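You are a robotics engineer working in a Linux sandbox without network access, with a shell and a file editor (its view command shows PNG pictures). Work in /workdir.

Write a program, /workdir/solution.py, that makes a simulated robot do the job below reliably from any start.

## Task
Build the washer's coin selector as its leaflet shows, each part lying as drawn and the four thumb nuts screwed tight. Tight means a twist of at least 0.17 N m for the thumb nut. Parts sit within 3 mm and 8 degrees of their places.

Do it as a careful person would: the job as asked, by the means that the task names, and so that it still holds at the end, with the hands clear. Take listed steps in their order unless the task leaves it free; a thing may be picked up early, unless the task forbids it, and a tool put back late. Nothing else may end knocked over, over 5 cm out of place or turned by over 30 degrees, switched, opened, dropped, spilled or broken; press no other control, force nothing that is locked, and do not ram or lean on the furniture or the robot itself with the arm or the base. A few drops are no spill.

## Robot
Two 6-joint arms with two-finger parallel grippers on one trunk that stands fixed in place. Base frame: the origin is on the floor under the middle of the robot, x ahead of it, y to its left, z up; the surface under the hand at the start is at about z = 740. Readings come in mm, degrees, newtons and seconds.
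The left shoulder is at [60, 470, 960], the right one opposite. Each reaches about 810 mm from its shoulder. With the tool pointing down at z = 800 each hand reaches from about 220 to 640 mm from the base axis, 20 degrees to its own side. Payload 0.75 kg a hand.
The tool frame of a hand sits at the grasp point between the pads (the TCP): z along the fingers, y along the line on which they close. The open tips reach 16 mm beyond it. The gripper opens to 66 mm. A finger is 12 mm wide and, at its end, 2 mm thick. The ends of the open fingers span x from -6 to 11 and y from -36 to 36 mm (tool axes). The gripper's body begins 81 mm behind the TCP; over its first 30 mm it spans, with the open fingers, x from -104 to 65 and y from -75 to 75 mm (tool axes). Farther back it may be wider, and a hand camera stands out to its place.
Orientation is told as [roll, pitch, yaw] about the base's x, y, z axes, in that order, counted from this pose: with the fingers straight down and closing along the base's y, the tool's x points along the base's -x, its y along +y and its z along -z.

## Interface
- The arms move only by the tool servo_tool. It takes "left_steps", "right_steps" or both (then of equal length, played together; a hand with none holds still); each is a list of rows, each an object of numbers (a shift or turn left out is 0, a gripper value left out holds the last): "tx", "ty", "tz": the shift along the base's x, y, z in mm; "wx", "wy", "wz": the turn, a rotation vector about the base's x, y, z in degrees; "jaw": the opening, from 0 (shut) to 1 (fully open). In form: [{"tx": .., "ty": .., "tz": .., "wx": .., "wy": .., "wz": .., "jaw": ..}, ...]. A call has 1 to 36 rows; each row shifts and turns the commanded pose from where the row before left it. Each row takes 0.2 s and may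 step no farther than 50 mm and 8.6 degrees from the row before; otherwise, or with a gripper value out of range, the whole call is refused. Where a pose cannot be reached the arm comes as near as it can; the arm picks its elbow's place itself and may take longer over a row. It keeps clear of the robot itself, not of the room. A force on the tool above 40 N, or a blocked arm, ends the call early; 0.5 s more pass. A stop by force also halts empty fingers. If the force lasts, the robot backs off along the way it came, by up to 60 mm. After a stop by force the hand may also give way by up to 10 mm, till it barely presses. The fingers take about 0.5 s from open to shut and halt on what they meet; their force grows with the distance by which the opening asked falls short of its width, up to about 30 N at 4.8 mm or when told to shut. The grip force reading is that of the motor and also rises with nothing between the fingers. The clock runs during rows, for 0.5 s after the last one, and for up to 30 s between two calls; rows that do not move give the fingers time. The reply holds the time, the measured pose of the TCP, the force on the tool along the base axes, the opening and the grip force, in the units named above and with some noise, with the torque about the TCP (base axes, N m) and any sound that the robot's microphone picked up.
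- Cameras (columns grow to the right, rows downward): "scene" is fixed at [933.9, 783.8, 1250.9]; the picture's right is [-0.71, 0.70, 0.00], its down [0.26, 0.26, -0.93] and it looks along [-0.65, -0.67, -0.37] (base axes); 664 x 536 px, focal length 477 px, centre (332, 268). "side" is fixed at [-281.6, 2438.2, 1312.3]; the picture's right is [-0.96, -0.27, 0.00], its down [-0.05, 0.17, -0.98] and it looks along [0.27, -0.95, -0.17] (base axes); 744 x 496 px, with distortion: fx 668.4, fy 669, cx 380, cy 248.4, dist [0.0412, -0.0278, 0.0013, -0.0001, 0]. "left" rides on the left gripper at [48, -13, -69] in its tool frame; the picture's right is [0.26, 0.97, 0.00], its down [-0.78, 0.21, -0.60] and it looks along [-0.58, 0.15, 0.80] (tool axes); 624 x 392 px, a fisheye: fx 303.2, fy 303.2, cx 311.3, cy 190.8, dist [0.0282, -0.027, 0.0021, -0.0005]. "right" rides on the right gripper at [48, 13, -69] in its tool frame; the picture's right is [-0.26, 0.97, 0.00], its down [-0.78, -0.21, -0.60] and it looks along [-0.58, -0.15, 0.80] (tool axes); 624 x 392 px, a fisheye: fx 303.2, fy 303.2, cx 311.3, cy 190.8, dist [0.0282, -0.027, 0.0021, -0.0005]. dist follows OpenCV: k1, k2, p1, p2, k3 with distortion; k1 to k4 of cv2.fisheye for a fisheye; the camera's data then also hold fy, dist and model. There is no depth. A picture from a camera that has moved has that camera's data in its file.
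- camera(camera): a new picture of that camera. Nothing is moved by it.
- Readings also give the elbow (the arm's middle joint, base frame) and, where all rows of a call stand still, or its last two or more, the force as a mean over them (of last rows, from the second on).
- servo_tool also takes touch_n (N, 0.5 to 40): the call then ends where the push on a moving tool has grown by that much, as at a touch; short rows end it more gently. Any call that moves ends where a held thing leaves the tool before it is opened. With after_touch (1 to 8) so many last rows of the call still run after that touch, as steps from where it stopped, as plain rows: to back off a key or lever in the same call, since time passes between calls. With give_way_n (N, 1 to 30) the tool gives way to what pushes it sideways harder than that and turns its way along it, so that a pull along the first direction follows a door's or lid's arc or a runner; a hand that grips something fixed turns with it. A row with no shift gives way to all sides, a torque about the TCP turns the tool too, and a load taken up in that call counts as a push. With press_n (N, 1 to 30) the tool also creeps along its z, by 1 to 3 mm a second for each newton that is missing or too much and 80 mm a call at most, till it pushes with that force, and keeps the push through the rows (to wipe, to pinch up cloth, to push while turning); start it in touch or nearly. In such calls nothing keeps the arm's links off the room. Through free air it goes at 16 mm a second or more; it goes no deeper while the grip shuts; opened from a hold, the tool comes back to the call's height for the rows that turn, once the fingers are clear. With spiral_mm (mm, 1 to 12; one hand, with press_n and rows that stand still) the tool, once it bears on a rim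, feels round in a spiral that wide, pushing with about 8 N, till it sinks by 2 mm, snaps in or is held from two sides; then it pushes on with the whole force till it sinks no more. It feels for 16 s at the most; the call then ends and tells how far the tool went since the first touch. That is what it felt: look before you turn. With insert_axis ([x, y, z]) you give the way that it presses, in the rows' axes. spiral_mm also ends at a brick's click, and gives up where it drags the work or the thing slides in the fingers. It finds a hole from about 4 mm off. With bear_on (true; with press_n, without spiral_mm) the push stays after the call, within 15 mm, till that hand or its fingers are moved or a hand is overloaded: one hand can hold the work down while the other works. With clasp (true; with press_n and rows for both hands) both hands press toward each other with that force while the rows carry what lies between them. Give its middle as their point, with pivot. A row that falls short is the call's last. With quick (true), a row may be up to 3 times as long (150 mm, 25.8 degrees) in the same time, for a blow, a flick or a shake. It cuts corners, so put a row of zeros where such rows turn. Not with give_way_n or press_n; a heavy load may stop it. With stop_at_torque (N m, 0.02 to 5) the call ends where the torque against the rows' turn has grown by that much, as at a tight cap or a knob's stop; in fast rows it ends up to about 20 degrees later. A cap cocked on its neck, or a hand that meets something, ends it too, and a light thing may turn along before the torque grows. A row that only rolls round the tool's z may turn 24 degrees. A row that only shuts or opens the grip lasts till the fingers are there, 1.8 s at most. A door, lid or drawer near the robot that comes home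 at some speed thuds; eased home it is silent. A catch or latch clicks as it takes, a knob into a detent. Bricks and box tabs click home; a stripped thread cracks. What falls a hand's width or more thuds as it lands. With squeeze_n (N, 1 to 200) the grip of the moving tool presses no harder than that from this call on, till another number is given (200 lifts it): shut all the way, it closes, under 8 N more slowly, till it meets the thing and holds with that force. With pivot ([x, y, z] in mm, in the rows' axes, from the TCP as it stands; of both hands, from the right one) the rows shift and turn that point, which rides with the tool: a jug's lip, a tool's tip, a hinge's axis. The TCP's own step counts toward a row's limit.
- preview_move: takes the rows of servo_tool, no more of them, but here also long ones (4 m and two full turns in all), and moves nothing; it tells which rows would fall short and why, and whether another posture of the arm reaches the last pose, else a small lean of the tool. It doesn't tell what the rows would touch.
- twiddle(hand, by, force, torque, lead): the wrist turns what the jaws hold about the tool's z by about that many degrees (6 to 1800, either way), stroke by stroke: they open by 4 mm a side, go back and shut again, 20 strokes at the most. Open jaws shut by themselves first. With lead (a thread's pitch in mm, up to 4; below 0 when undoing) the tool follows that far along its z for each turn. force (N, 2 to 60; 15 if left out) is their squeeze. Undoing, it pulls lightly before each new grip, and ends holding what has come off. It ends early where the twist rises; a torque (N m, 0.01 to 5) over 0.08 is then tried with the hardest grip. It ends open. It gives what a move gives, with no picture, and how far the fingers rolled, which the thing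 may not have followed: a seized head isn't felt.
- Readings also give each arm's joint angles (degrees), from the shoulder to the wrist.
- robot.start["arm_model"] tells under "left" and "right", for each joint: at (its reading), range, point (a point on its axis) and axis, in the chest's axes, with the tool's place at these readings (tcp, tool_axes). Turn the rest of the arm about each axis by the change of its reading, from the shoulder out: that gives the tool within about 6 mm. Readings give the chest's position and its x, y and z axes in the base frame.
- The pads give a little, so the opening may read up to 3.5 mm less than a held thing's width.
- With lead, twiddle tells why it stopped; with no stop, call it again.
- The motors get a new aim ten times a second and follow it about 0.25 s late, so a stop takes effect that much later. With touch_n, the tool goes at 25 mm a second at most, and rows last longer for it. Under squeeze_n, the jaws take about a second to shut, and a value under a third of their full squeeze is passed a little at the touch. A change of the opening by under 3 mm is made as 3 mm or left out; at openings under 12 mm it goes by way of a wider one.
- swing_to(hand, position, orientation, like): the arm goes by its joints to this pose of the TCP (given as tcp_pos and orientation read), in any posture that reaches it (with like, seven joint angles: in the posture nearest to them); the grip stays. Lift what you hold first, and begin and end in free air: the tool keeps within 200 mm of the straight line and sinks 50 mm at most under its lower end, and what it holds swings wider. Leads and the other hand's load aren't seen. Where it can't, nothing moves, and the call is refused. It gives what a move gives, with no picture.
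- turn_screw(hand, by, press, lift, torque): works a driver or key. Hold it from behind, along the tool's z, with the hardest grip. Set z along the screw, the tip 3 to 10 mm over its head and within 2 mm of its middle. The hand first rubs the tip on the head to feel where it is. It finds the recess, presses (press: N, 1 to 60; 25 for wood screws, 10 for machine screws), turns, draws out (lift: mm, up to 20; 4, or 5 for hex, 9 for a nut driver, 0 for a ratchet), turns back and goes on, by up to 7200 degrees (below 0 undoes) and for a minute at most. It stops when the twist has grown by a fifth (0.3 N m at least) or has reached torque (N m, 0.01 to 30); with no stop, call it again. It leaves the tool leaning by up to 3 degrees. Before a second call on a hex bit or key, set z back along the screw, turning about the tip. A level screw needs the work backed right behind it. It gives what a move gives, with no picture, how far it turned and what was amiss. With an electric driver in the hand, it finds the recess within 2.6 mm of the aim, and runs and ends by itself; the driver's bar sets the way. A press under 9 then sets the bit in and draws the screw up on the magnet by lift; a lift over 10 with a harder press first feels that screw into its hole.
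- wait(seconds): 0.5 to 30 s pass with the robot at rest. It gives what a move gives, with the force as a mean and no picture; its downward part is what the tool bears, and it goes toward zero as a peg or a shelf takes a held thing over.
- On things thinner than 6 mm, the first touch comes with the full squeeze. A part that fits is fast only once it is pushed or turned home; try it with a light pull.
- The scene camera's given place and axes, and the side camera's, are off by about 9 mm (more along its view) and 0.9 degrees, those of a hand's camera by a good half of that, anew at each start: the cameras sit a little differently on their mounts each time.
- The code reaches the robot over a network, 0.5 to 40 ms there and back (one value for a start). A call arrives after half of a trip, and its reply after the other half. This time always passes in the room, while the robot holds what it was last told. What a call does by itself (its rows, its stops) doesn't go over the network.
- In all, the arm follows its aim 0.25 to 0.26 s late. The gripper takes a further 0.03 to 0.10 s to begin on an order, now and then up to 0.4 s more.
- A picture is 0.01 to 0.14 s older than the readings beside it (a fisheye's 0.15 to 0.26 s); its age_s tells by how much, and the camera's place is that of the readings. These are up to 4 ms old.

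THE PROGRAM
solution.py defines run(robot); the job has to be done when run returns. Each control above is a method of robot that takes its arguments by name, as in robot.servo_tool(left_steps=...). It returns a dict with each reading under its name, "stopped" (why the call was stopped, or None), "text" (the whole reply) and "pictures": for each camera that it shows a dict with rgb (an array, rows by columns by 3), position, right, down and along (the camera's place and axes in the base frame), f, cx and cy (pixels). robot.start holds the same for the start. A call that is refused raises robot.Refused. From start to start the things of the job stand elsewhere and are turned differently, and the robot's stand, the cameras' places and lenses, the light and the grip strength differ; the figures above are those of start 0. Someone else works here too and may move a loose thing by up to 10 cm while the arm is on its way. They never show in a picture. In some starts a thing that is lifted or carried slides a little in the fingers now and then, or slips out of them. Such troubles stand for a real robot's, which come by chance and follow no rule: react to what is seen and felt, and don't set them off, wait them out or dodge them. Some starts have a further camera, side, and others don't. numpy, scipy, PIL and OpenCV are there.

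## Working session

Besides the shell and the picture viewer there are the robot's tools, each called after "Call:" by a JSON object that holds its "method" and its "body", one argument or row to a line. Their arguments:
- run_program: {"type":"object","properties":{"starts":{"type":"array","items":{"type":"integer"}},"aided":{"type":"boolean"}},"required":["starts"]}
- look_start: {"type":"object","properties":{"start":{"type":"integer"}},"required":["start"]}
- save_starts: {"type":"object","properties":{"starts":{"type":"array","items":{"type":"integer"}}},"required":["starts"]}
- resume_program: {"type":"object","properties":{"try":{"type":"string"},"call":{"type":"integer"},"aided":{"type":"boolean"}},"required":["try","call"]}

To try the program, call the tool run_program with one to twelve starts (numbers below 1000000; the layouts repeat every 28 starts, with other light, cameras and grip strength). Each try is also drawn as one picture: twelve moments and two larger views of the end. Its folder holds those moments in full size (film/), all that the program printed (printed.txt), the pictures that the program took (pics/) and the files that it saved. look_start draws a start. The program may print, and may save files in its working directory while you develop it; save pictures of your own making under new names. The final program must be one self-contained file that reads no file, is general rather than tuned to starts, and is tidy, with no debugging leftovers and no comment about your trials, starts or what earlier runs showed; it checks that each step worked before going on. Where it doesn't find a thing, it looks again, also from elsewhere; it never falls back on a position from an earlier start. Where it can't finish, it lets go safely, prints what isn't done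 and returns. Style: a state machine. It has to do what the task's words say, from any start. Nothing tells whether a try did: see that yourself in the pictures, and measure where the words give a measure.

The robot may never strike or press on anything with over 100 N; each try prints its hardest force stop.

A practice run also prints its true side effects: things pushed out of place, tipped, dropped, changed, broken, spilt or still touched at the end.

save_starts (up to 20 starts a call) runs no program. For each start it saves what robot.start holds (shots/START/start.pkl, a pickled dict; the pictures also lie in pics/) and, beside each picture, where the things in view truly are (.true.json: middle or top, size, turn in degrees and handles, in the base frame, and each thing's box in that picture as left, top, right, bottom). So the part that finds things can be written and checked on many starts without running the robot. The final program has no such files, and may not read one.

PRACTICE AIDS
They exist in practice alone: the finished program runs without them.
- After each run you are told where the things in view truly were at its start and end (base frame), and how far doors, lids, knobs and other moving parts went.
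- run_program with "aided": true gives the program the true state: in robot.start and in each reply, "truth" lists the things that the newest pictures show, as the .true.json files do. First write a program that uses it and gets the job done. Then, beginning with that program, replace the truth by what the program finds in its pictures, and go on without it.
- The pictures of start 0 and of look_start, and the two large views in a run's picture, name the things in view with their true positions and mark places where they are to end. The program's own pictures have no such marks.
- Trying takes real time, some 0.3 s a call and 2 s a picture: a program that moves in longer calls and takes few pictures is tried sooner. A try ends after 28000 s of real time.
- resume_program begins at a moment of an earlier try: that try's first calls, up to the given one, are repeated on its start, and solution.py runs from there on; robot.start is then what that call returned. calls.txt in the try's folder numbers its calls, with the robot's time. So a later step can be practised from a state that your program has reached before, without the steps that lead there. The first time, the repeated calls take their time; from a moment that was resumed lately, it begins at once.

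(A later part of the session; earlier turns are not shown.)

View /workdir/pics/m1.png

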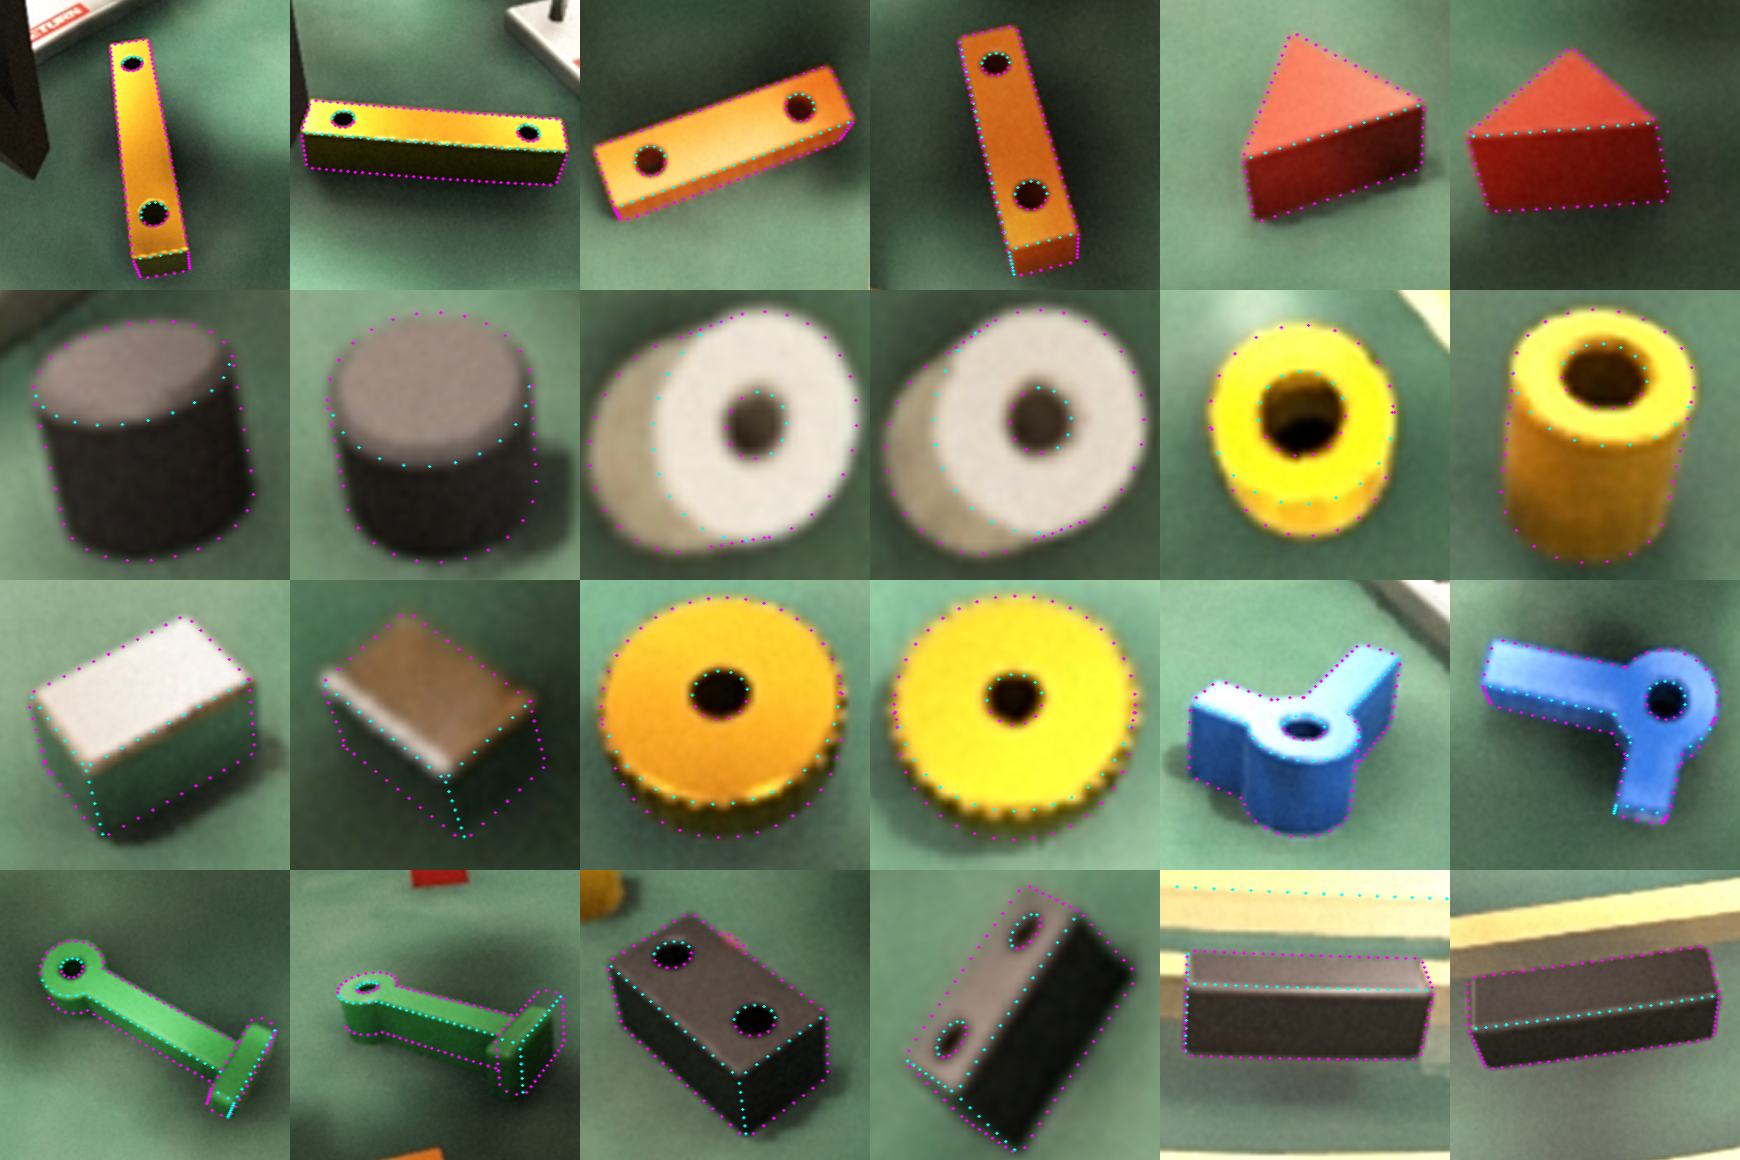

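```bash
cd /workdir; ls; ls src; wc -l src/*.py dev.py kin.py base_exp.py
```

```text
Vs.pkl
Vs2.pkl
an1.py
an2.py
an3.py
an4.py
ba2.py
ba_parts.py
ba_plate.py
base_exp.py
cam.py
dev.py
kin.py
lib0.py
pics
runs
shots
solution.py
src
start0
truth_tab.py
a_geometry.py
c_vision.py
  233 src/a_geometry.py
  163 src/c_vision.py
   23 dev.py
   26 kin.py
   35 base_exp.py
  480 total
```

```bash
cd /workdir; cat src/a_geometry.py src/c_vision.py
```

```text
"""Builds the washer's coin selector as its leaflet shows.

Lengths are in mm and angles in degrees, except joint vectors, which are in radians. A pose is a 4 x 4 matrix.
"""
import os

os.environ.setdefault("OPENBLAS_NUM_THREADS", "1")

import cv2
import numpy as np
from scipy.optimize import least_squares, linear_sum_assignment
from scipy.spatial import ConvexHull
from scipy.spatial.transform import Rotation

# ------------------------------------------------------------------------------------------------ poses

EX, EY, EZ = np.eye(3)
TOOL_DOWN = np.diag([-1.0, 1.0, -1.0])


def unit(v):
    v = np.asarray(v, float)
    return v / np.maximum(np.linalg.norm(v, axis=-1, keepdims=True), 1e-9)


def spin(vector):
    """Rotation matrix of a rotation vector in degrees."""
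    return cv2.Rodrigues(np.radians(np.asarray(vector, float)))[0]


def spin_vector(R):
    return Rotation.from_matrix(R).as_rotvec(degrees=True)


def angle(a, b):
    return float(np.degrees(np.arccos(np.clip(unit(a) @ unit(b), -1, 1))))


def heading(v):
    return float(np.degrees(np.arctan2(v[1], v[0])))


def wrap(degrees):
    return (degrees + 180) % 360 - 180


def pose(R=np.eye(3), t=(0, 0, 0)):
    T = np.eye(4)
    T[:3, :3], T[:3, 3] = R, t
    return T


def inverse(T):
    return pose(T[:3, :3].T, -T[:3, :3].T @ T[:3, 3])


def carry(T, points):
    return np.asarray(points, float) @ T[:3, :3].T + T[:3, 3]


def shifted(T, offset):
    return pose(T[:3, :3], T[:3, 3] + offset)


def turned(T, vector, about):
    R = spin(vector)
    return pose(R @ T[:3, :3], R @ (T[:3, 3] - about) + about)


def nudged(T, step):
    """T after a step of three turns about its own origin and three shifts."""
    return pose(spin(step[:3]) @ T[:3, :3], T[:3, 3] + step[3:])


def step_between(A, B):
    """The step with which nudged() takes A to B."""
    return np.r_[spin_vector(B[:3, :3] @ A[:3, :3].T), B[:3, 3] - A[:3, 3]]


def aligning(a, b):
    """The smallest rotation that takes direction a to direction b."""
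    axis = np.cross(a, b)
    if np.linalg.norm(axis) < 1e-6:
        axis = np.cross(a, EY if abs(a[1]) < 0.9 else EX)
    return spin(unit(axis) * angle(a, b))


def stiffness(turn_sd, shift_sd, axes=np.eye(3)):
    """Weights of a pose prior whose standard deviations are given along the columns of axes."""
    W = np.zeros((6, 6))
    W[:3, :3] = axes.T / np.broadcast_to(turn_sd, 3)[:, None]
    W[3:, 3:] = axes.T / np.broadcast_to(shift_sd, 3)[:, None]
    return W


# ------------------------------------------------------------------------------------------------ shapes

class Solid:
    """A convex body, kept as its corners and its bounding planes."""

    def __init__(self, corners):
        self.corners = np.asarray(corners, float)
        self.planes = np.unique(ConvexHull(self.corners).equations.round(4), axis=0)
        self.middle = (self.corners.min(0) + self.corners.max(0)) / 2
        self.reach = np.linalg.norm(self.corners - self.middle, axis=1).max()

    def distance(self, points):
        """Distance from the surface, negative inside; too small beside corners."""
        return (points @ self.planes[:, :3].T + self.planes[:, 3]).max(-1)

    def hides(self, eye, points, margin):
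        start = self.planes[:, :3] @ eye + self.planes[:, 3] - margin
        slope = (points - eye) @ self.planes[:, :3].T
        cut = -start / np.where(np.abs(slope) < 1e-9, 1e-9, slope)
        enter = np.where(slope < 0, cut, 0).max(1)
        leave = np.where(slope >= 0, cut, 1).min(1)
        return np.maximum(enter, 0) < np.minimum(leave, 1)


def edge_samples(a, b, n1, n2, radius, spacing):
    """Rows of (corner point, tangent, the two faces' normals, rounding radius, side) along a straight edge."""
    a, b = np.asarray(a, float), np.asarray(b, float)
    count = max(1, int(np.linalg.norm(b - a) / spacing))
    share = (np.arange(count) + 0.75) / (count + 0.5)
    rest = np.r_[unit(b - a), n1, n2, radius, 0]
    return np.c_[a + share[:, None] * (b - a), np.tile(rest, (count, 1))]


def ring_samples(u, v, r, z, up, outward, radius, spacing):
    count = max(12, int(2 * np.pi * r / spacing))
    a = np.arange(count) * 2 * np.pi / count
    out = np.c_[np.cos(a), np.sin(a), 0 * a]
    return np.c_[out * r + [u, v, z], np.cross(EZ, out), np.tile(EZ * up, (count, 1)), out * outward,
                 np.full(count, radius), np.zeros(count)]


class Prism(Solid):
    """An upright prism over a convex outline that runs anticlockwise."""

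    def __init__(self, outline, z0, z1, radius=0.3, spacing=2.0):
        ring = np.c_[np.asarray(outline, float), np.zeros(len(outline))]
        super().__init__(np.r_[ring + z0 * EZ, ring + z1 * EZ])
        following = np.roll(ring, -1, 0)
        out = unit(np.cross(following - ring, EZ))
        rows = []
        for a, b, n, before in zip(ring, following, out, np.roll(out, 1, 0)):
            rows += [edge_samples(a + z1 * EZ, b + z1 * EZ, EZ, n, radius, spacing),
                     edge_samples(a + z0 * EZ, b + z0 * EZ, -EZ, n, radius, spacing),
                     edge_samples(a + z0 * EZ, a + z1 * EZ, before, n, radius, spacing)]
        self.edges = np.vstack(rows)


class Cylinder(Solid):
    def __init__(self, u, v, r, z0, z1, radius=0.3, spacing=2.0):
        a = np.arange(16) * np.pi / 8
        ring = np.c_[u + r * np.cos(a), v + r * np.sin(a), 0 * a]
        super().__init__(np.r_[ring + z0 * EZ, ring + z1 * EZ])
        flank = edge_samples([u, v, z0], [u, v, z1], 0 * EZ, 0 * EZ, r, spacing)
        side = np.eye(14)[13]
        self.edges = np.vstack([ring_samples(u, v, r, z1, 1, 1, radius, spacing),
                                ring_samples(u, v, r, z0, -1, 1, radius, spacing), flank + side, flank - side])


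def rectangle(u, v, width, depth):
    return np.array([[-1, -1], [1, -1], [1, 1], [-1, 1]]) * [width / 2, depth / 2] + [u, v]


def block(u, v, width, depth, z0, z1, **style):
    return Prism(rectangle(u, v, width, depth), z0, z1, **style)


def bore(u, v, diameter, z0, z1):
    """The two rims of a through hole."""
    return np.r_[ring_samples(u, v, diameter / 2, z1, 1, -1, 0.2, 1.3),
                 ring_samples(u, v, diameter / 2, z0, -1, -1, 0.2, 1.3)]


def painted(outline, z, spacing=2.5):
    """The border of a flat mark on a top face."""
    ring = np.c_[outline, np.full(len(outline), z)]
    return np.vstack([edge_samples(a, b, EZ, EZ, 0, spacing) for a, b in zip(ring, np.roll(ring, -1, 0))])


class Shape:
    """A rigid thing made of convex solids, with the edges by which it is found in pictures."""

    def __init__(self, solids, marks=(), plain=()):
        self.solids = list(solids) + list(plain)
        rows = []
        for solid in solids:
            E = solid.edges
            probes = [E[:, :3] + 0.3 * (E[:, 6:9] - E[:, 9:12]), E[:, :3] + 0.3 * (E[:, 9:12] - E[:, 6:9])]
            buried = np.zeros(len(E), bool)
            for other in self.solids:
                if other is not solid:
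                    buried |= (other.distance(probes[1]) < 0) | (other.distance(E[:, :3]) < -0.1)
            rows.append(E[~buried])
        self.edges = np.vstack(rows + list(marks))
        self.corners = np.vstack([solid.corners for solid in self.solids])
        self.reach = np.linalg.norm(self.corners, axis=1).max()

    def distance(self, points):
        return np.min([solid.distance(points) for solid in self.solids], axis=0)

    def hides(self, eye, points, margin=0.0):
        hidden = np.zeros(len(points), bool)
        way = unit(points - eye)
        for solid in self.solids:
            offset = solid.middle - eye
            near = offset @ offset - (way @ offset) ** 2 < (solid.reach + margin + 0.1) ** 2
            near &= ~hidden
            if near.any():
                hidden[near] = solid.hides(eye, points[near], margin)
        return hidden

    def outline(self, eye):
        """For an eye in the shape's frame: each edge sample's seen point, its outward direction where it is a
        silhouette (else zero), and whether the shape itself leaves it visible."""
        E = self.edges
        corner, tangent, n1, n2, radius, side = E[:, :3], E[:, 3:6], E[:, 6:9], E[:, 9:12], E[:, 12:13], E[:, 13]
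        to_eye = unit(eye - corner)
        sees1, sees2 = (n1 * to_eye).sum(1) > 0, (n2 * to_eye).sum(1) > 0
        across = unit(np.cross(tangent, to_eye))
        across *= np.where(side != 0, side, np.sign((across * (n1 + n2)).sum(1)))[:, None]
        silhouette = (sees1 != sees2) | (side != 0)
        centre = corner - radius * (n1 + n2) / np.maximum(1 + (n1 * n2).sum(1, keepdims=True), 0.2)
        points = centre + radius * np.where(silhouette[:, None], across, unit(n1 + n2))
        probe = np.where((side != 0)[:, None], points + 0.1 * across, corner + 0.1 * (n1 + n2))
        visible = sees1 | sees2 | (side != 0)
        visible[visible] = ~self.hides(eye, probe[visible])
        return points, across * silhouette[:, None], visible


# ------------------------------------------------------------------------------------------------ pictures

class Picture:
    """A picture of a hand camera. `camera` is its pose; `blockers` lists (shape, pose, margin) that may hide things."""

    BINS = 8

    def __init__(self, data, camera, blockers=()):
        self.rgb = data["rgb"]
        self.camera, self.blockers = camera, list(blockers)
        self.focal = np.array([data["f"], data.get("fy", data["f"])])
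        self.centre = np.array([data["cx"], data["cy"]])
        self.dist = np.asarray(data["dist"], float)[:4]
        self.size = np.array(self.rgb.shape[1::-1])
        self.smooth = cv2.GaussianBlur(self.rgb.astype(np.float32), (0, 0), 0.7)
        steps = np.linalg.norm(self.smooth[2::3, ::3] - self.smooth[:-2:3, ::3], axis=2) / 2
        self.faint = max(2.0, 2.5 * float(np.percentile(steps[steps > 0], 35)))
        self._responses = None

    @property
    def eye(self):
        return self.camera[:3, 3]

    def _stretch(self, theta):
        t, k = theta * theta, self.dist
        return 1 + t * (k[0] + t * (k[1] + t * (k[2] + t * k[3])))

    def project(self, points):
        c = (points - self.eye) @ self.camera[:3, :3]
        r = np.maximum(np.hypot(c[..., 0], c[..., 1]), 1e-9)
        theta = np.minimum(np.arctan2(r, c[..., 2]), 1.5)
        return self.centre + self.focal * c[..., :2] * (theta * self._stretch(theta) / r)[..., None]

    def rays(self, pixels):
        xy = (np.asarray(pixels, float) - self.centre) / self.focal
        r = np.maximum(np.linalg.norm(xy, axis=-1, keepdims=True), 1e-9)
        theta = r
        for _ in range(6):
            theta = r / self._stretch(theta)
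        return np.concatenate([xy * np.sin(theta) / r, np.cos(theta)], -1) @ self.camera[:3, :3].T

    def onto(self, pixels, z):
        """Where the pixels' rays meet the level plane at height z."""
        way = self.rays(pixels)
        return self.eye + way * (z - self.eye[2]) / np.minimum(way[..., 2:], -0.02)

    def inside(self, pixels, border=4):
        lit = np.linalg.norm(pixels - self.centre, axis=-1) < 0.52 * self.size[0] - border
        return lit & (pixels >= border).all(-1) & (pixels < self.size - 1 - border).all(-1)

    def shows(self, points, pixels=None):
        seen = self.inside(self.project(points) if pixels is None else pixels)
        for shape, T, margin in self.blockers:
            if seen.any():
                back = inverse(T)
                seen[seen] = ~shape.hides(carry(back, self.eye), carry(back, points[seen]), margin)
        return seen

    def colours(self, pixels):
        grid = np.asarray(pixels, np.float32).reshape(-1, np.shape(pixels)[-2], 2)
        found = cv2.remap(self.smooth, grid, None, cv2.INTER_LINEAR, borderMode=cv2.BORDER_REPLICATE)
        return found.reshape(np.shape(pixels)[:-1] + (3,))

    def responses(self):
        """For each of BINS directions, how clearly an edge runs across that direction within a pixel or so."""
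        if self._responses is None:
            image = cv2.GaussianBlur(self.smooth, (0, 0), 0.7)
            gx, gy = (cv2.Sobel(image, cv2.CV_32F, dx, 1 - dx, scale=0.125) for dx in (1, 0))
            xx, yy, xy = (gx * gx).sum(2), (gy * gy).sum(2), (gx * gy).sum(2)
            power = np.sqrt((xx - yy) ** 2 + 4 * xy ** 2) + 1e-6
            strength = power / (power + self.faint ** 2)
            crest = strength * np.sqrt(power / cv2.dilate(power, np.ones((5, 5))))
            maps = []
            for k in range(self.BINS):
                double = 2 * np.pi * k / self.BINS
                along = np.maximum(((xx - yy) * np.cos(double) + 2 * xy * np.sin(double)) / power, 0)
                maps.append(cv2.dilate((crest * along * along).astype(np.float32), np.ones((3, 3))))
            self._responses = np.array(maps)
        return self._responses

    def trace(self, shape, T):
        """The visible edge samples of a shape: points, pixels, normals (outward on silhouettes), silhouette flags."""
        points, outward, visible = shape.outline(carry(inverse(T), self.eye))
        points = carry(T, points[visible])
        pixels = self.project(points)
        seen = self.shows(points, pixels)
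        points, pixels, outward = points[seen], pixels[seen], outward[visible][seen] @ T[:3, :3].T
        along = self.project(points + 0.2 * shape.edges[visible, 3:6][seen] @ T[:3, :3].T) - pixels
        normals = unit(along[:, ::-1] * [-1, 1])
        flip = ((self.project(points + 0.2 * outward) - pixels) * normals).sum(1) < 0
        normals[flip] *= -1
        return points, pixels, normals, outward.any(1)

    def nearest_edges(self, pixels, normals, span):
        """Along each normal, the offset of the likeliest edge within span pixels, and how clear it is (0 to 1)."""
        s = np.arange(-span - 1, span + 1.01, 0.5)
        grid = pixels[:, None] + s[None, :, None] * normals[:, None]
        side = normals[:, None, ::-1] * [-1.2, 1.2]
        before, middle, after = (self.colours(grid + k * side) for k in (-1, 0, 1))
        profile = (before + middle + after) / 3
        slope = np.linalg.norm(profile[:, 2:] - profile[:, :-2], axis=2)
        lengthwise = np.linalg.norm(after - before, axis=2)[:, 2:-2] / 2.4
        peak, s = slope[:, 1:-1], s[2:-2]
        clear = peak ** 2 / (peak ** 2 + self.faint ** 2 + 4 * lengthwise ** 2)
        clear *= (peak >= slope[:, :-2]) & (peak > slope[:, 2:])
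        worth = clear * np.sqrt(peak / (peak.max(1, keepdims=True) + 1e-6)) * np.exp(-2 * (s / span) ** 2)
        i, j = np.arange(len(pixels)), worth.argmax(1)
        a, b, c = slope[i, j], slope[i, j + 1], slope[i, j + 2]
        return s[j] + np.clip(0.25 * (a - c) / np.minimum(a - 2 * b + c, -1e-6), -0.3, 0.3), clear[i, j]

    def best_shift(self, shape, T, span):
        """Slides the shape's edges over the picture by up to span pixels. Returns the best score and pose."""
        _, pixels, normals, _ = self.trace(shape, T)
        if len(pixels) < 12:
            return 0.0, T
        every = max(1, len(pixels) // 90)
        bins = np.round(np.arctan2(normals[:, 1], normals[:, 0]) * self.BINS / np.pi).astype(int) % self.BINS
        steps = np.arange(-span, span + 1, 1 if span <= 8 else 2)
        u, v = (np.clip(pixels[::every, k, None].round().astype(int) + steps, 0, self.size[k] - 1) for k in (0, 1))
        scores = self.responses()[bins[::every, None, None], v[:, :, None], u[:, None, :]].mean(0)
        row, column = np.unravel_index(scores.argmax(), scores.shape)
        middle = pixels.mean(0)
        old, new = self.rays([middle, middle + [steps[column], steps[row]]])
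        return float(scores[row, column]), shifted(T, (new - old) * np.linalg.norm(T[:3, 3] - self.eye))


class Fit:
    """A fitted pose with the share of its edges that the pictures confirm, their count, and its covariance."""

    def __init__(self, T, score=0.0, count=0, covariance=np.eye(6) * 1e4):
        self.T, self.score, self.count, self.covariance = T, score, count, covariance


def fit_pose(shape, pictures, T, weights, spans=(6, 4, 3, 2), expected=None):
    """Draws the shape's edges onto those of the pictures, held by a prior of the given weights about `expected`."""
    expected = T if expected is None else expected
    prior = weights.T @ weights
    result = Fit(T)
    for span in spans:
        seen = []
        for picture in pictures:
            points, pixels, normals, silhouette = picture.trace(shape, T)
            if len(points) >= 6:
                offsets, clear = picture.nearest_edges(pixels, normals, span)
                slopes = np.stack([((picture.project(points + 0.05 * e) - pixels) * normals).sum(1) / 0.05
                                   for e in np.eye(3)], 1)
                J = np.c_[np.radians(np.cross(points - T[:3, 3], slopes)), slopes]
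                seen.append((J, offsets, clear, np.where(silhouette, 1.0, 0.5)))
        if not seen:
            return Fit(T)
        J, offsets, clear, worth = (np.concatenate(column) for column in zip(*seen))
        noise = 0.4 * np.sqrt(max(1.0, len(J) / 40))
        off_prior, step = step_between(expected, T), np.zeros(6)
        for scale in (span / 2, span / 3, span / 4):
            w = worth * clear / (1 + ((offsets - J @ step) / max(scale, 0.6)) ** 2) / noise ** 2
            information = J.T @ (J * w[:, None]) + prior
            step = np.linalg.solve(information, J.T @ (w * offsets) - prior @ off_prior)
        T = nudged(T, step)
        agree = clear * np.exp(-0.5 * ((offsets - J @ step) / 0.9) ** 2)
        result = Fit(T, float(agree @ worth / worth.sum()), len(J), np.linalg.inv(information))
    return result
```

```bash
cd /workdir; cat dev.py kin.py base_exp.py ba_parts.py
```

```text
"""exec the sources into this namespace + drawing helpers"""
import glob as _g, pickle, json, time, sys, glob
for _f in sorted(_g.glob('/workdir/src/*.py')): exec(compile(open(_f).read(),_f,'exec'))
np.set_printoptions(precision=2,suppress=True,linewidth=200)
def save(f,im): cv2.imwrite(f,np.ascontiguousarray(im[...,::-1]))
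def loadpic(f):
    p=json.load(open(f.replace('.png','.json'))); p['rgb']=cv2.imread(f)[...,::-1].copy(); return p
def camT(p): return pose(Rotation.from_matrix(np.array([p['right'],p['down'],p['along']]).T).as_matrix(),p['position'])
def overlay(pic,items,z=2,crop=None,size=None,text=None,r=1.0):
    if crop is not None:
        (u,v),half=crop;z=size/(2*half);o=np.array([u-half,v-half])
        im=cv2.warpAffine(pic.rgb,np.array([[z,0,-o[0]*z],[0,z,-o[1]*z]]),(size,size),flags=cv2.INTER_CUBIC)
    else:
        o=np.array([-.5+.5/z]*2);im=cv2.resize(pic.rgb,None,fx=z,fy=z,interpolation=cv2.INTER_CUBIC)
    for shape,T in items:
        _,px,_,sil=pic.trace(shape,T)
        for p,s in zip(px,sil): cv2.circle(im,tuple(int(a) for a in (p-o)*z*16),int(16*r),(255,0,255) if s else (0,255,255),-1,cv2.LINE_AA,4)
    im=np.ascontiguousarray(im[::-1,::-1])
    if text:
        for i,l in enumerate(text.split('\n')): cv2.putText(im,l,(3,13+14*i),0,.45,(0,0,0),3);cv2.putText(im,l,(3,13+14*i),0,.45,(255,255,255),1)
    return im
def sheet(ims,cols,f='/workdir/pics/m1.png'):
    ims=list(ims);ims+=[ims[0]*0]*(-len(ims)%cols);save(f,np.vstack([np.hstack(ims[i:i+cols]) for i in range(0,len(ims),cols)]))
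import numpy as np
from scipy.spatial.transform import Rotation as Rot
np.set_printoptions(precision=2,suppress=True,linewidth=200)
R0=np.diag([-1.,1,-1])
def rpy2R(o): return Rot.from_euler('xyz',o,degrees=True).as_matrix()@R0
def R2rpy(R): return Rot.from_matrix(R@R0).as_euler('xyz',degrees=True)
def rv(w): return Rot.from_rotvec(w).as_matrix()
IDX=[0,1,3,4,5,6]
class Kin:
    def __init__(s,start,h):
        m=start['arm_model'][h]; c=np.array(start['chest position']); A=np.array(start['chest axes']).T
        s.at=np.radians(m['at'])[IDX]; s.P=np.array(m['point'])[IDX]@A.T+c; s.A=np.array(m['axis'])[IDX]@A.T; s.A/=np.linalg.norm(s.A,axis=1)[:,None]
        s.p=A@np.array(m['tcp'])+c; s.R=Rot.from_matrix(A@np.array(m['tool_axes']).T).as_matrix()
    def fk(s,q):
        R=np.eye(3);t=np.zeros(3);ax=[];pt=[]
        for a,P,d in zip(s.A,s.P,q-s.at):
            ax.append(R@a);pt.append(R@P+t);Rj=rv(a*d);t=t+R@(P-Rj@P);R=R@Rj
        p=R@s.p+t;ax=np.array(ax);J=np.vstack([np.cross(ax,p-np.array(pt)).T,ax.T])
        return p,R@s.R,J
    def ik(s,p,R,q):
        q=q.copy()
        for _ in range(30):
            p1,R1,J=s.fk(q);e=np.r_[p-p1,Rot.from_matrix(R@R1.T).as_rotvec()]
            if np.abs(e).max()<1e-6: break
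            d=np.linalg.solve(J,e);q+=d*min(1,0.3/np.abs(d).max())
        return q
import numpy as np, cv2, time, pickle
from scipy.spatial.transform import Rotation as Rot
np.set_printoptions(precision=2,suppress=True,linewidth=200)
R0=np.diag([-1.,1,-1])
def rpy2R(o): return Rot.from_euler('xyz',o,degrees=True).as_matrix()@R0
def R2rpy(R): return Rot.from_matrix(R@R0).as_euler('xyz',degrees=True)
SH={'left':np.array([60,470,960.]),'right':np.array([60,-470,960.])}
CAMP={'left':np.array([48,-13,-69.]),'right':np.array([48,13,-69.])}
CAMR={'left':np.array([[0.26,0.97,0],[-0.78,0.21,-0.6],[-0.58,0.15,0.8]]).T,'right':np.array([[-0.26,0.97,0],[-0.78,-0.21,-0.6],[-0.58,-0.15,0.8]]).T}
def reach(h,p,R): return np.linalg.norm(np.array(p)-199.7*R[:,2]-SH[h])
class X:
    def __init__(s,robot):
        s.r=robot; s.last=robot.start; s.log=[]
    def pose(s,h): return np.array(s.last[h+'_tcp_pos']),rpy2R(s.last[h+'_orientation'])
    def call(s,name,**k):
        r=getattr(s.r,name)(**k)
        if 'left_tcp_pos' in r: s.last=r
        s.log.append((name,k,{a:b for a,b in r.items()}))
        return r
    def go(s,h,p,R,jaw=None,step=30,still=2,**k):
        p=np.array(p,float);p0,Ra=s.pose(h)
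        if np.shape(R)==(3,): R=rpy2R(R)
        w=Rot.from_matrix(R@Ra.T).as_rotvec(degrees=True)
        n=int(max(np.linalg.norm(p-p0)/step,np.linalg.norm(w)/8))+1
        d=(p-p0)/n;w=w/n
        rows=[dict(tx=d[0],ty=d[1],tz=d[2],wx=w[0],wy=w[1],wz=w[2]) for _ in range(n)]+[{} for _ in range(still)]
        if jaw is not None: rows[0]['jaw']=jaw
        r=s.call('servo_tool',**{h+'_steps':rows},**k)
        q,Rq=s.pose(h)
        print('go',h,p,R2rpy(R),'reach %.0f'%reach(h,p,R),'err',q-p,Rot.from_matrix(Rq@R.T).as_rotvec(degrees=True),'F',r[h+'_force'],r['stopped'],[l for l in r['text'].split('\n') if 'reach' in l])
        return r
    def pic(s,h):
        r=s.call('camera',camera=h); p=r['pictures'][h]
        return p
    def save(s): pickle.dump(s.log,open('log.pkl','wb'))
from dev import *
def mk(name,g):
    g=type('G',(),g);h=7
    if name=='long coin ramp': return Shape([block(0,0,68,g.w,-h,h,radius=g.r)],[bore(s*g.d,0,g.b,-h,h) for s in(1,-1)])
    if name=='short coin ramp': return Shape([block(0,0,48,g.w,-h,h,radius=g.r)],[bore(s*g.d,0,g.b,-h,h) for s in(1,-1)])
    if name=='parting wedge': return Shape([Prism([(-13,-12),(13,-12),(0,g.t)],-h,h,radius=g.r)])
    if name=='brake magnet': return Shape([Cylinder(0,0,8,-h,g.t,radius=g.r)])
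    if name=='gauge roller': return Shape([Cylinder(0,0,9,-h,g.t,radius=g.r)],[bore(0,0,g.b,-h,g.t)])
    if name=='cover spacer': return Shape([Cylinder(0,0,7,-8,g.t,radius=g.r)],[bore(0,0,g.b,-8,g.t)])
    if name=='bounce anvil': return Shape([block(0,0,g.w,22,-h,h,radius=g.r)])
    if name=='thumb nut': return Shape([Cylinder(0,0,12.4,g.z,6.5,radius=g.r),Cylinder(0,0,g.c,-6.5,g.z)],[bore(0,0,g.b,-6.5,6.5)])
    if name=='coin cradle': return Shape([Cylinder(-10,-4.5,g.R,-h,h,radius=g.r),block(4,-4.5,28,g.w,-h,g.t,radius=g.r),block(-10+g.o,-4.5+g.l/2,g.w2,g.l,-h,g.t2,radius=g.r)],[bore(-10,-4.5,g.b,-h,h)])
    if name=='return lever': return Shape([Cylinder(g.u,0,g.R,-h,g.t0,radius=g.r),block(-1,0,46,g.w,-h,g.t,radius=g.r),block(-29+g.k/2,0,g.k,g.l,-h,h,radius=g.r2)],[bore(g.u,0,g.b,-h,g.t0)])
    if name=='counting switch': return Shape([block(0,-1.5,30,g.w,-h,h,radius=g.r),block(g.u,8,g.k,3,g.z0,g.z1)],[bore(s*g.d,-1.5+g.o,g.b,-h,h) for s in(1,-1)])
    if name=='selector cover': return Shape([block(0,0,g.l,g.w,g.z,11,radius=g.r)],[painted(rectangle(0,0,194,134),g.z,5)]+[ring_samples(a*83,b*53,g.b/2,g.z,1,-1,0,1.5) for a in(1,-1) for b in(1,-1)])
G={'long coin ramp':dict(w=12,d=24,b=5.8,r=.3),'short coin ramp':dict(w=12,d=15,b=5.8,r=.3),'parting wedge':dict(t=12,r=.2),'brake magnet':dict(t=7,r=.8),'gauge roller':dict(t=7,b=5.8,r=.4),'cover spacer':dict(t=8,b=7,r=.4),'bounce anvil':dict(w=14,r=.6),
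 'thumb nut':dict(z=-2.5,c=7,b=5,r=.6),'coin cradle':dict(R=8,w=8,t=7,o=0,l=17,w2=8,t2=7,b=5.8,r=.4),'return lever':dict(u=22,R=7,t0=3,w=8,t=3,k=6,l=20,b=5.8,r=.4,r2=1),'counting switch':dict(w=16,u=-8,k=6,z0=-3,z1=3,d=9,o=0,b=5.8,r=.4),'selector cover':dict(l=50,w=12,z=-8,b=8,r=.8)}
def ba(mk,g,views,W,spans=(4,3,3,2)):
    """views: list of [pic,T,Texp]; joint fit of the parameters g"""
    keys=list(g);g0=dict(g)
    for span in spans:
        S=mk(g);H=np.eye(len(keys))*.3;b=np.array([(g0[k]-g[k])*.3 for k in keys],float);Sd=[mk({**g,k:g[k]+.03}) for k in keys]
        for v in views:
            pic=v[0];f=fit_pose(S,[pic],v[1],W,(span,span),v[2]);v[1]=T=f.T;v[3:]=[f.score]
            if f.score<.35: continue
            pts,px,n,sil=pic.trace(S,T);off,cl=pic.nearest_edges(px,n,span);w=cl*np.where(sil,1,.5)/(1+(off/.7)**2)
            sl=np.stack([((pic.project(pts+.05*e)-px)*n).sum(1)/.05 for e in np.eye(3)],1);J=np.c_[np.radians(np.cross(pts-T[:3,3],sl)),sl]
            A=np.zeros((len(pts),len(keys)));eye=carry(inverse(T),pic.eye)
            for i,s in enumerate(Sd):
                q=carry(T,s.outline(eye)[0]);d=np.linalg.norm(pts[:,None]-q[None],axis=2);j=d.argmin(1);A[:,i]=np.where(d.min(1)<.09,((q[j]-pts)*sl).sum(1)/.03,0)
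            C=np.linalg.inv(J.T@(J*w[:,None])+W.T@W*.5);D=A.T@(J*w[:,None]);H+=A.T@(A*w[:,None])-D@C@D.T;b+=A.T@(w*off)-D@C@(J.T@(w*off))
        for k,d in zip(keys,np.linalg.solve(H,b)): g[k]=max(g[k]+d,.05) if k[0]=='r' else g[k]+d
    return g
if __name__=='__main__':
    log=pickle.load(open('runs/010_start25/log.pkl','rb'));ims=[]
    for name,g in G.items():
        g={k:v+.013 for k,v in g.items()};views=[];S=mk(name,g)
        for n,k,r in log:
            if 'tag' in r and r['tag'][0]==name:
                p=r['pictures'][r['tag'][1]];t=r['tag'][2];pic=Picture(p,camT(p));T0=pose(spin(EZ*t['yaw']),t['centre'])
                sc,T=max((pic.best_shift(S,shifted(T0,unit(T0[:3,3]-pic.eye)*d),70) for d in(-10,-5,0,5,10)),key=lambda a:a[0])
                if sc>.3: views.append([pic,fit_pose(S,[pic],T,stiffness(3,8)).T,T])
        g=ba(lambda g:mk(name,g),g,views,stiffness(3,10));S=mk(name,g)
        print(name,{k:round(float(v),2) for k,v in g.items()},[round(v[3],2) for v in views])
        for v in sorted(views,key=lambda v:-v[3])[:2]: ims.append(overlay(v[0],[(S,v[1])],crop=(v[0].project(v[1][:3,3]),min(S.reach,90)*1.1*303/np.linalg.norm(v[1][:3,3]-v[0].eye)),size=290))
    sheet(ims,6)
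```

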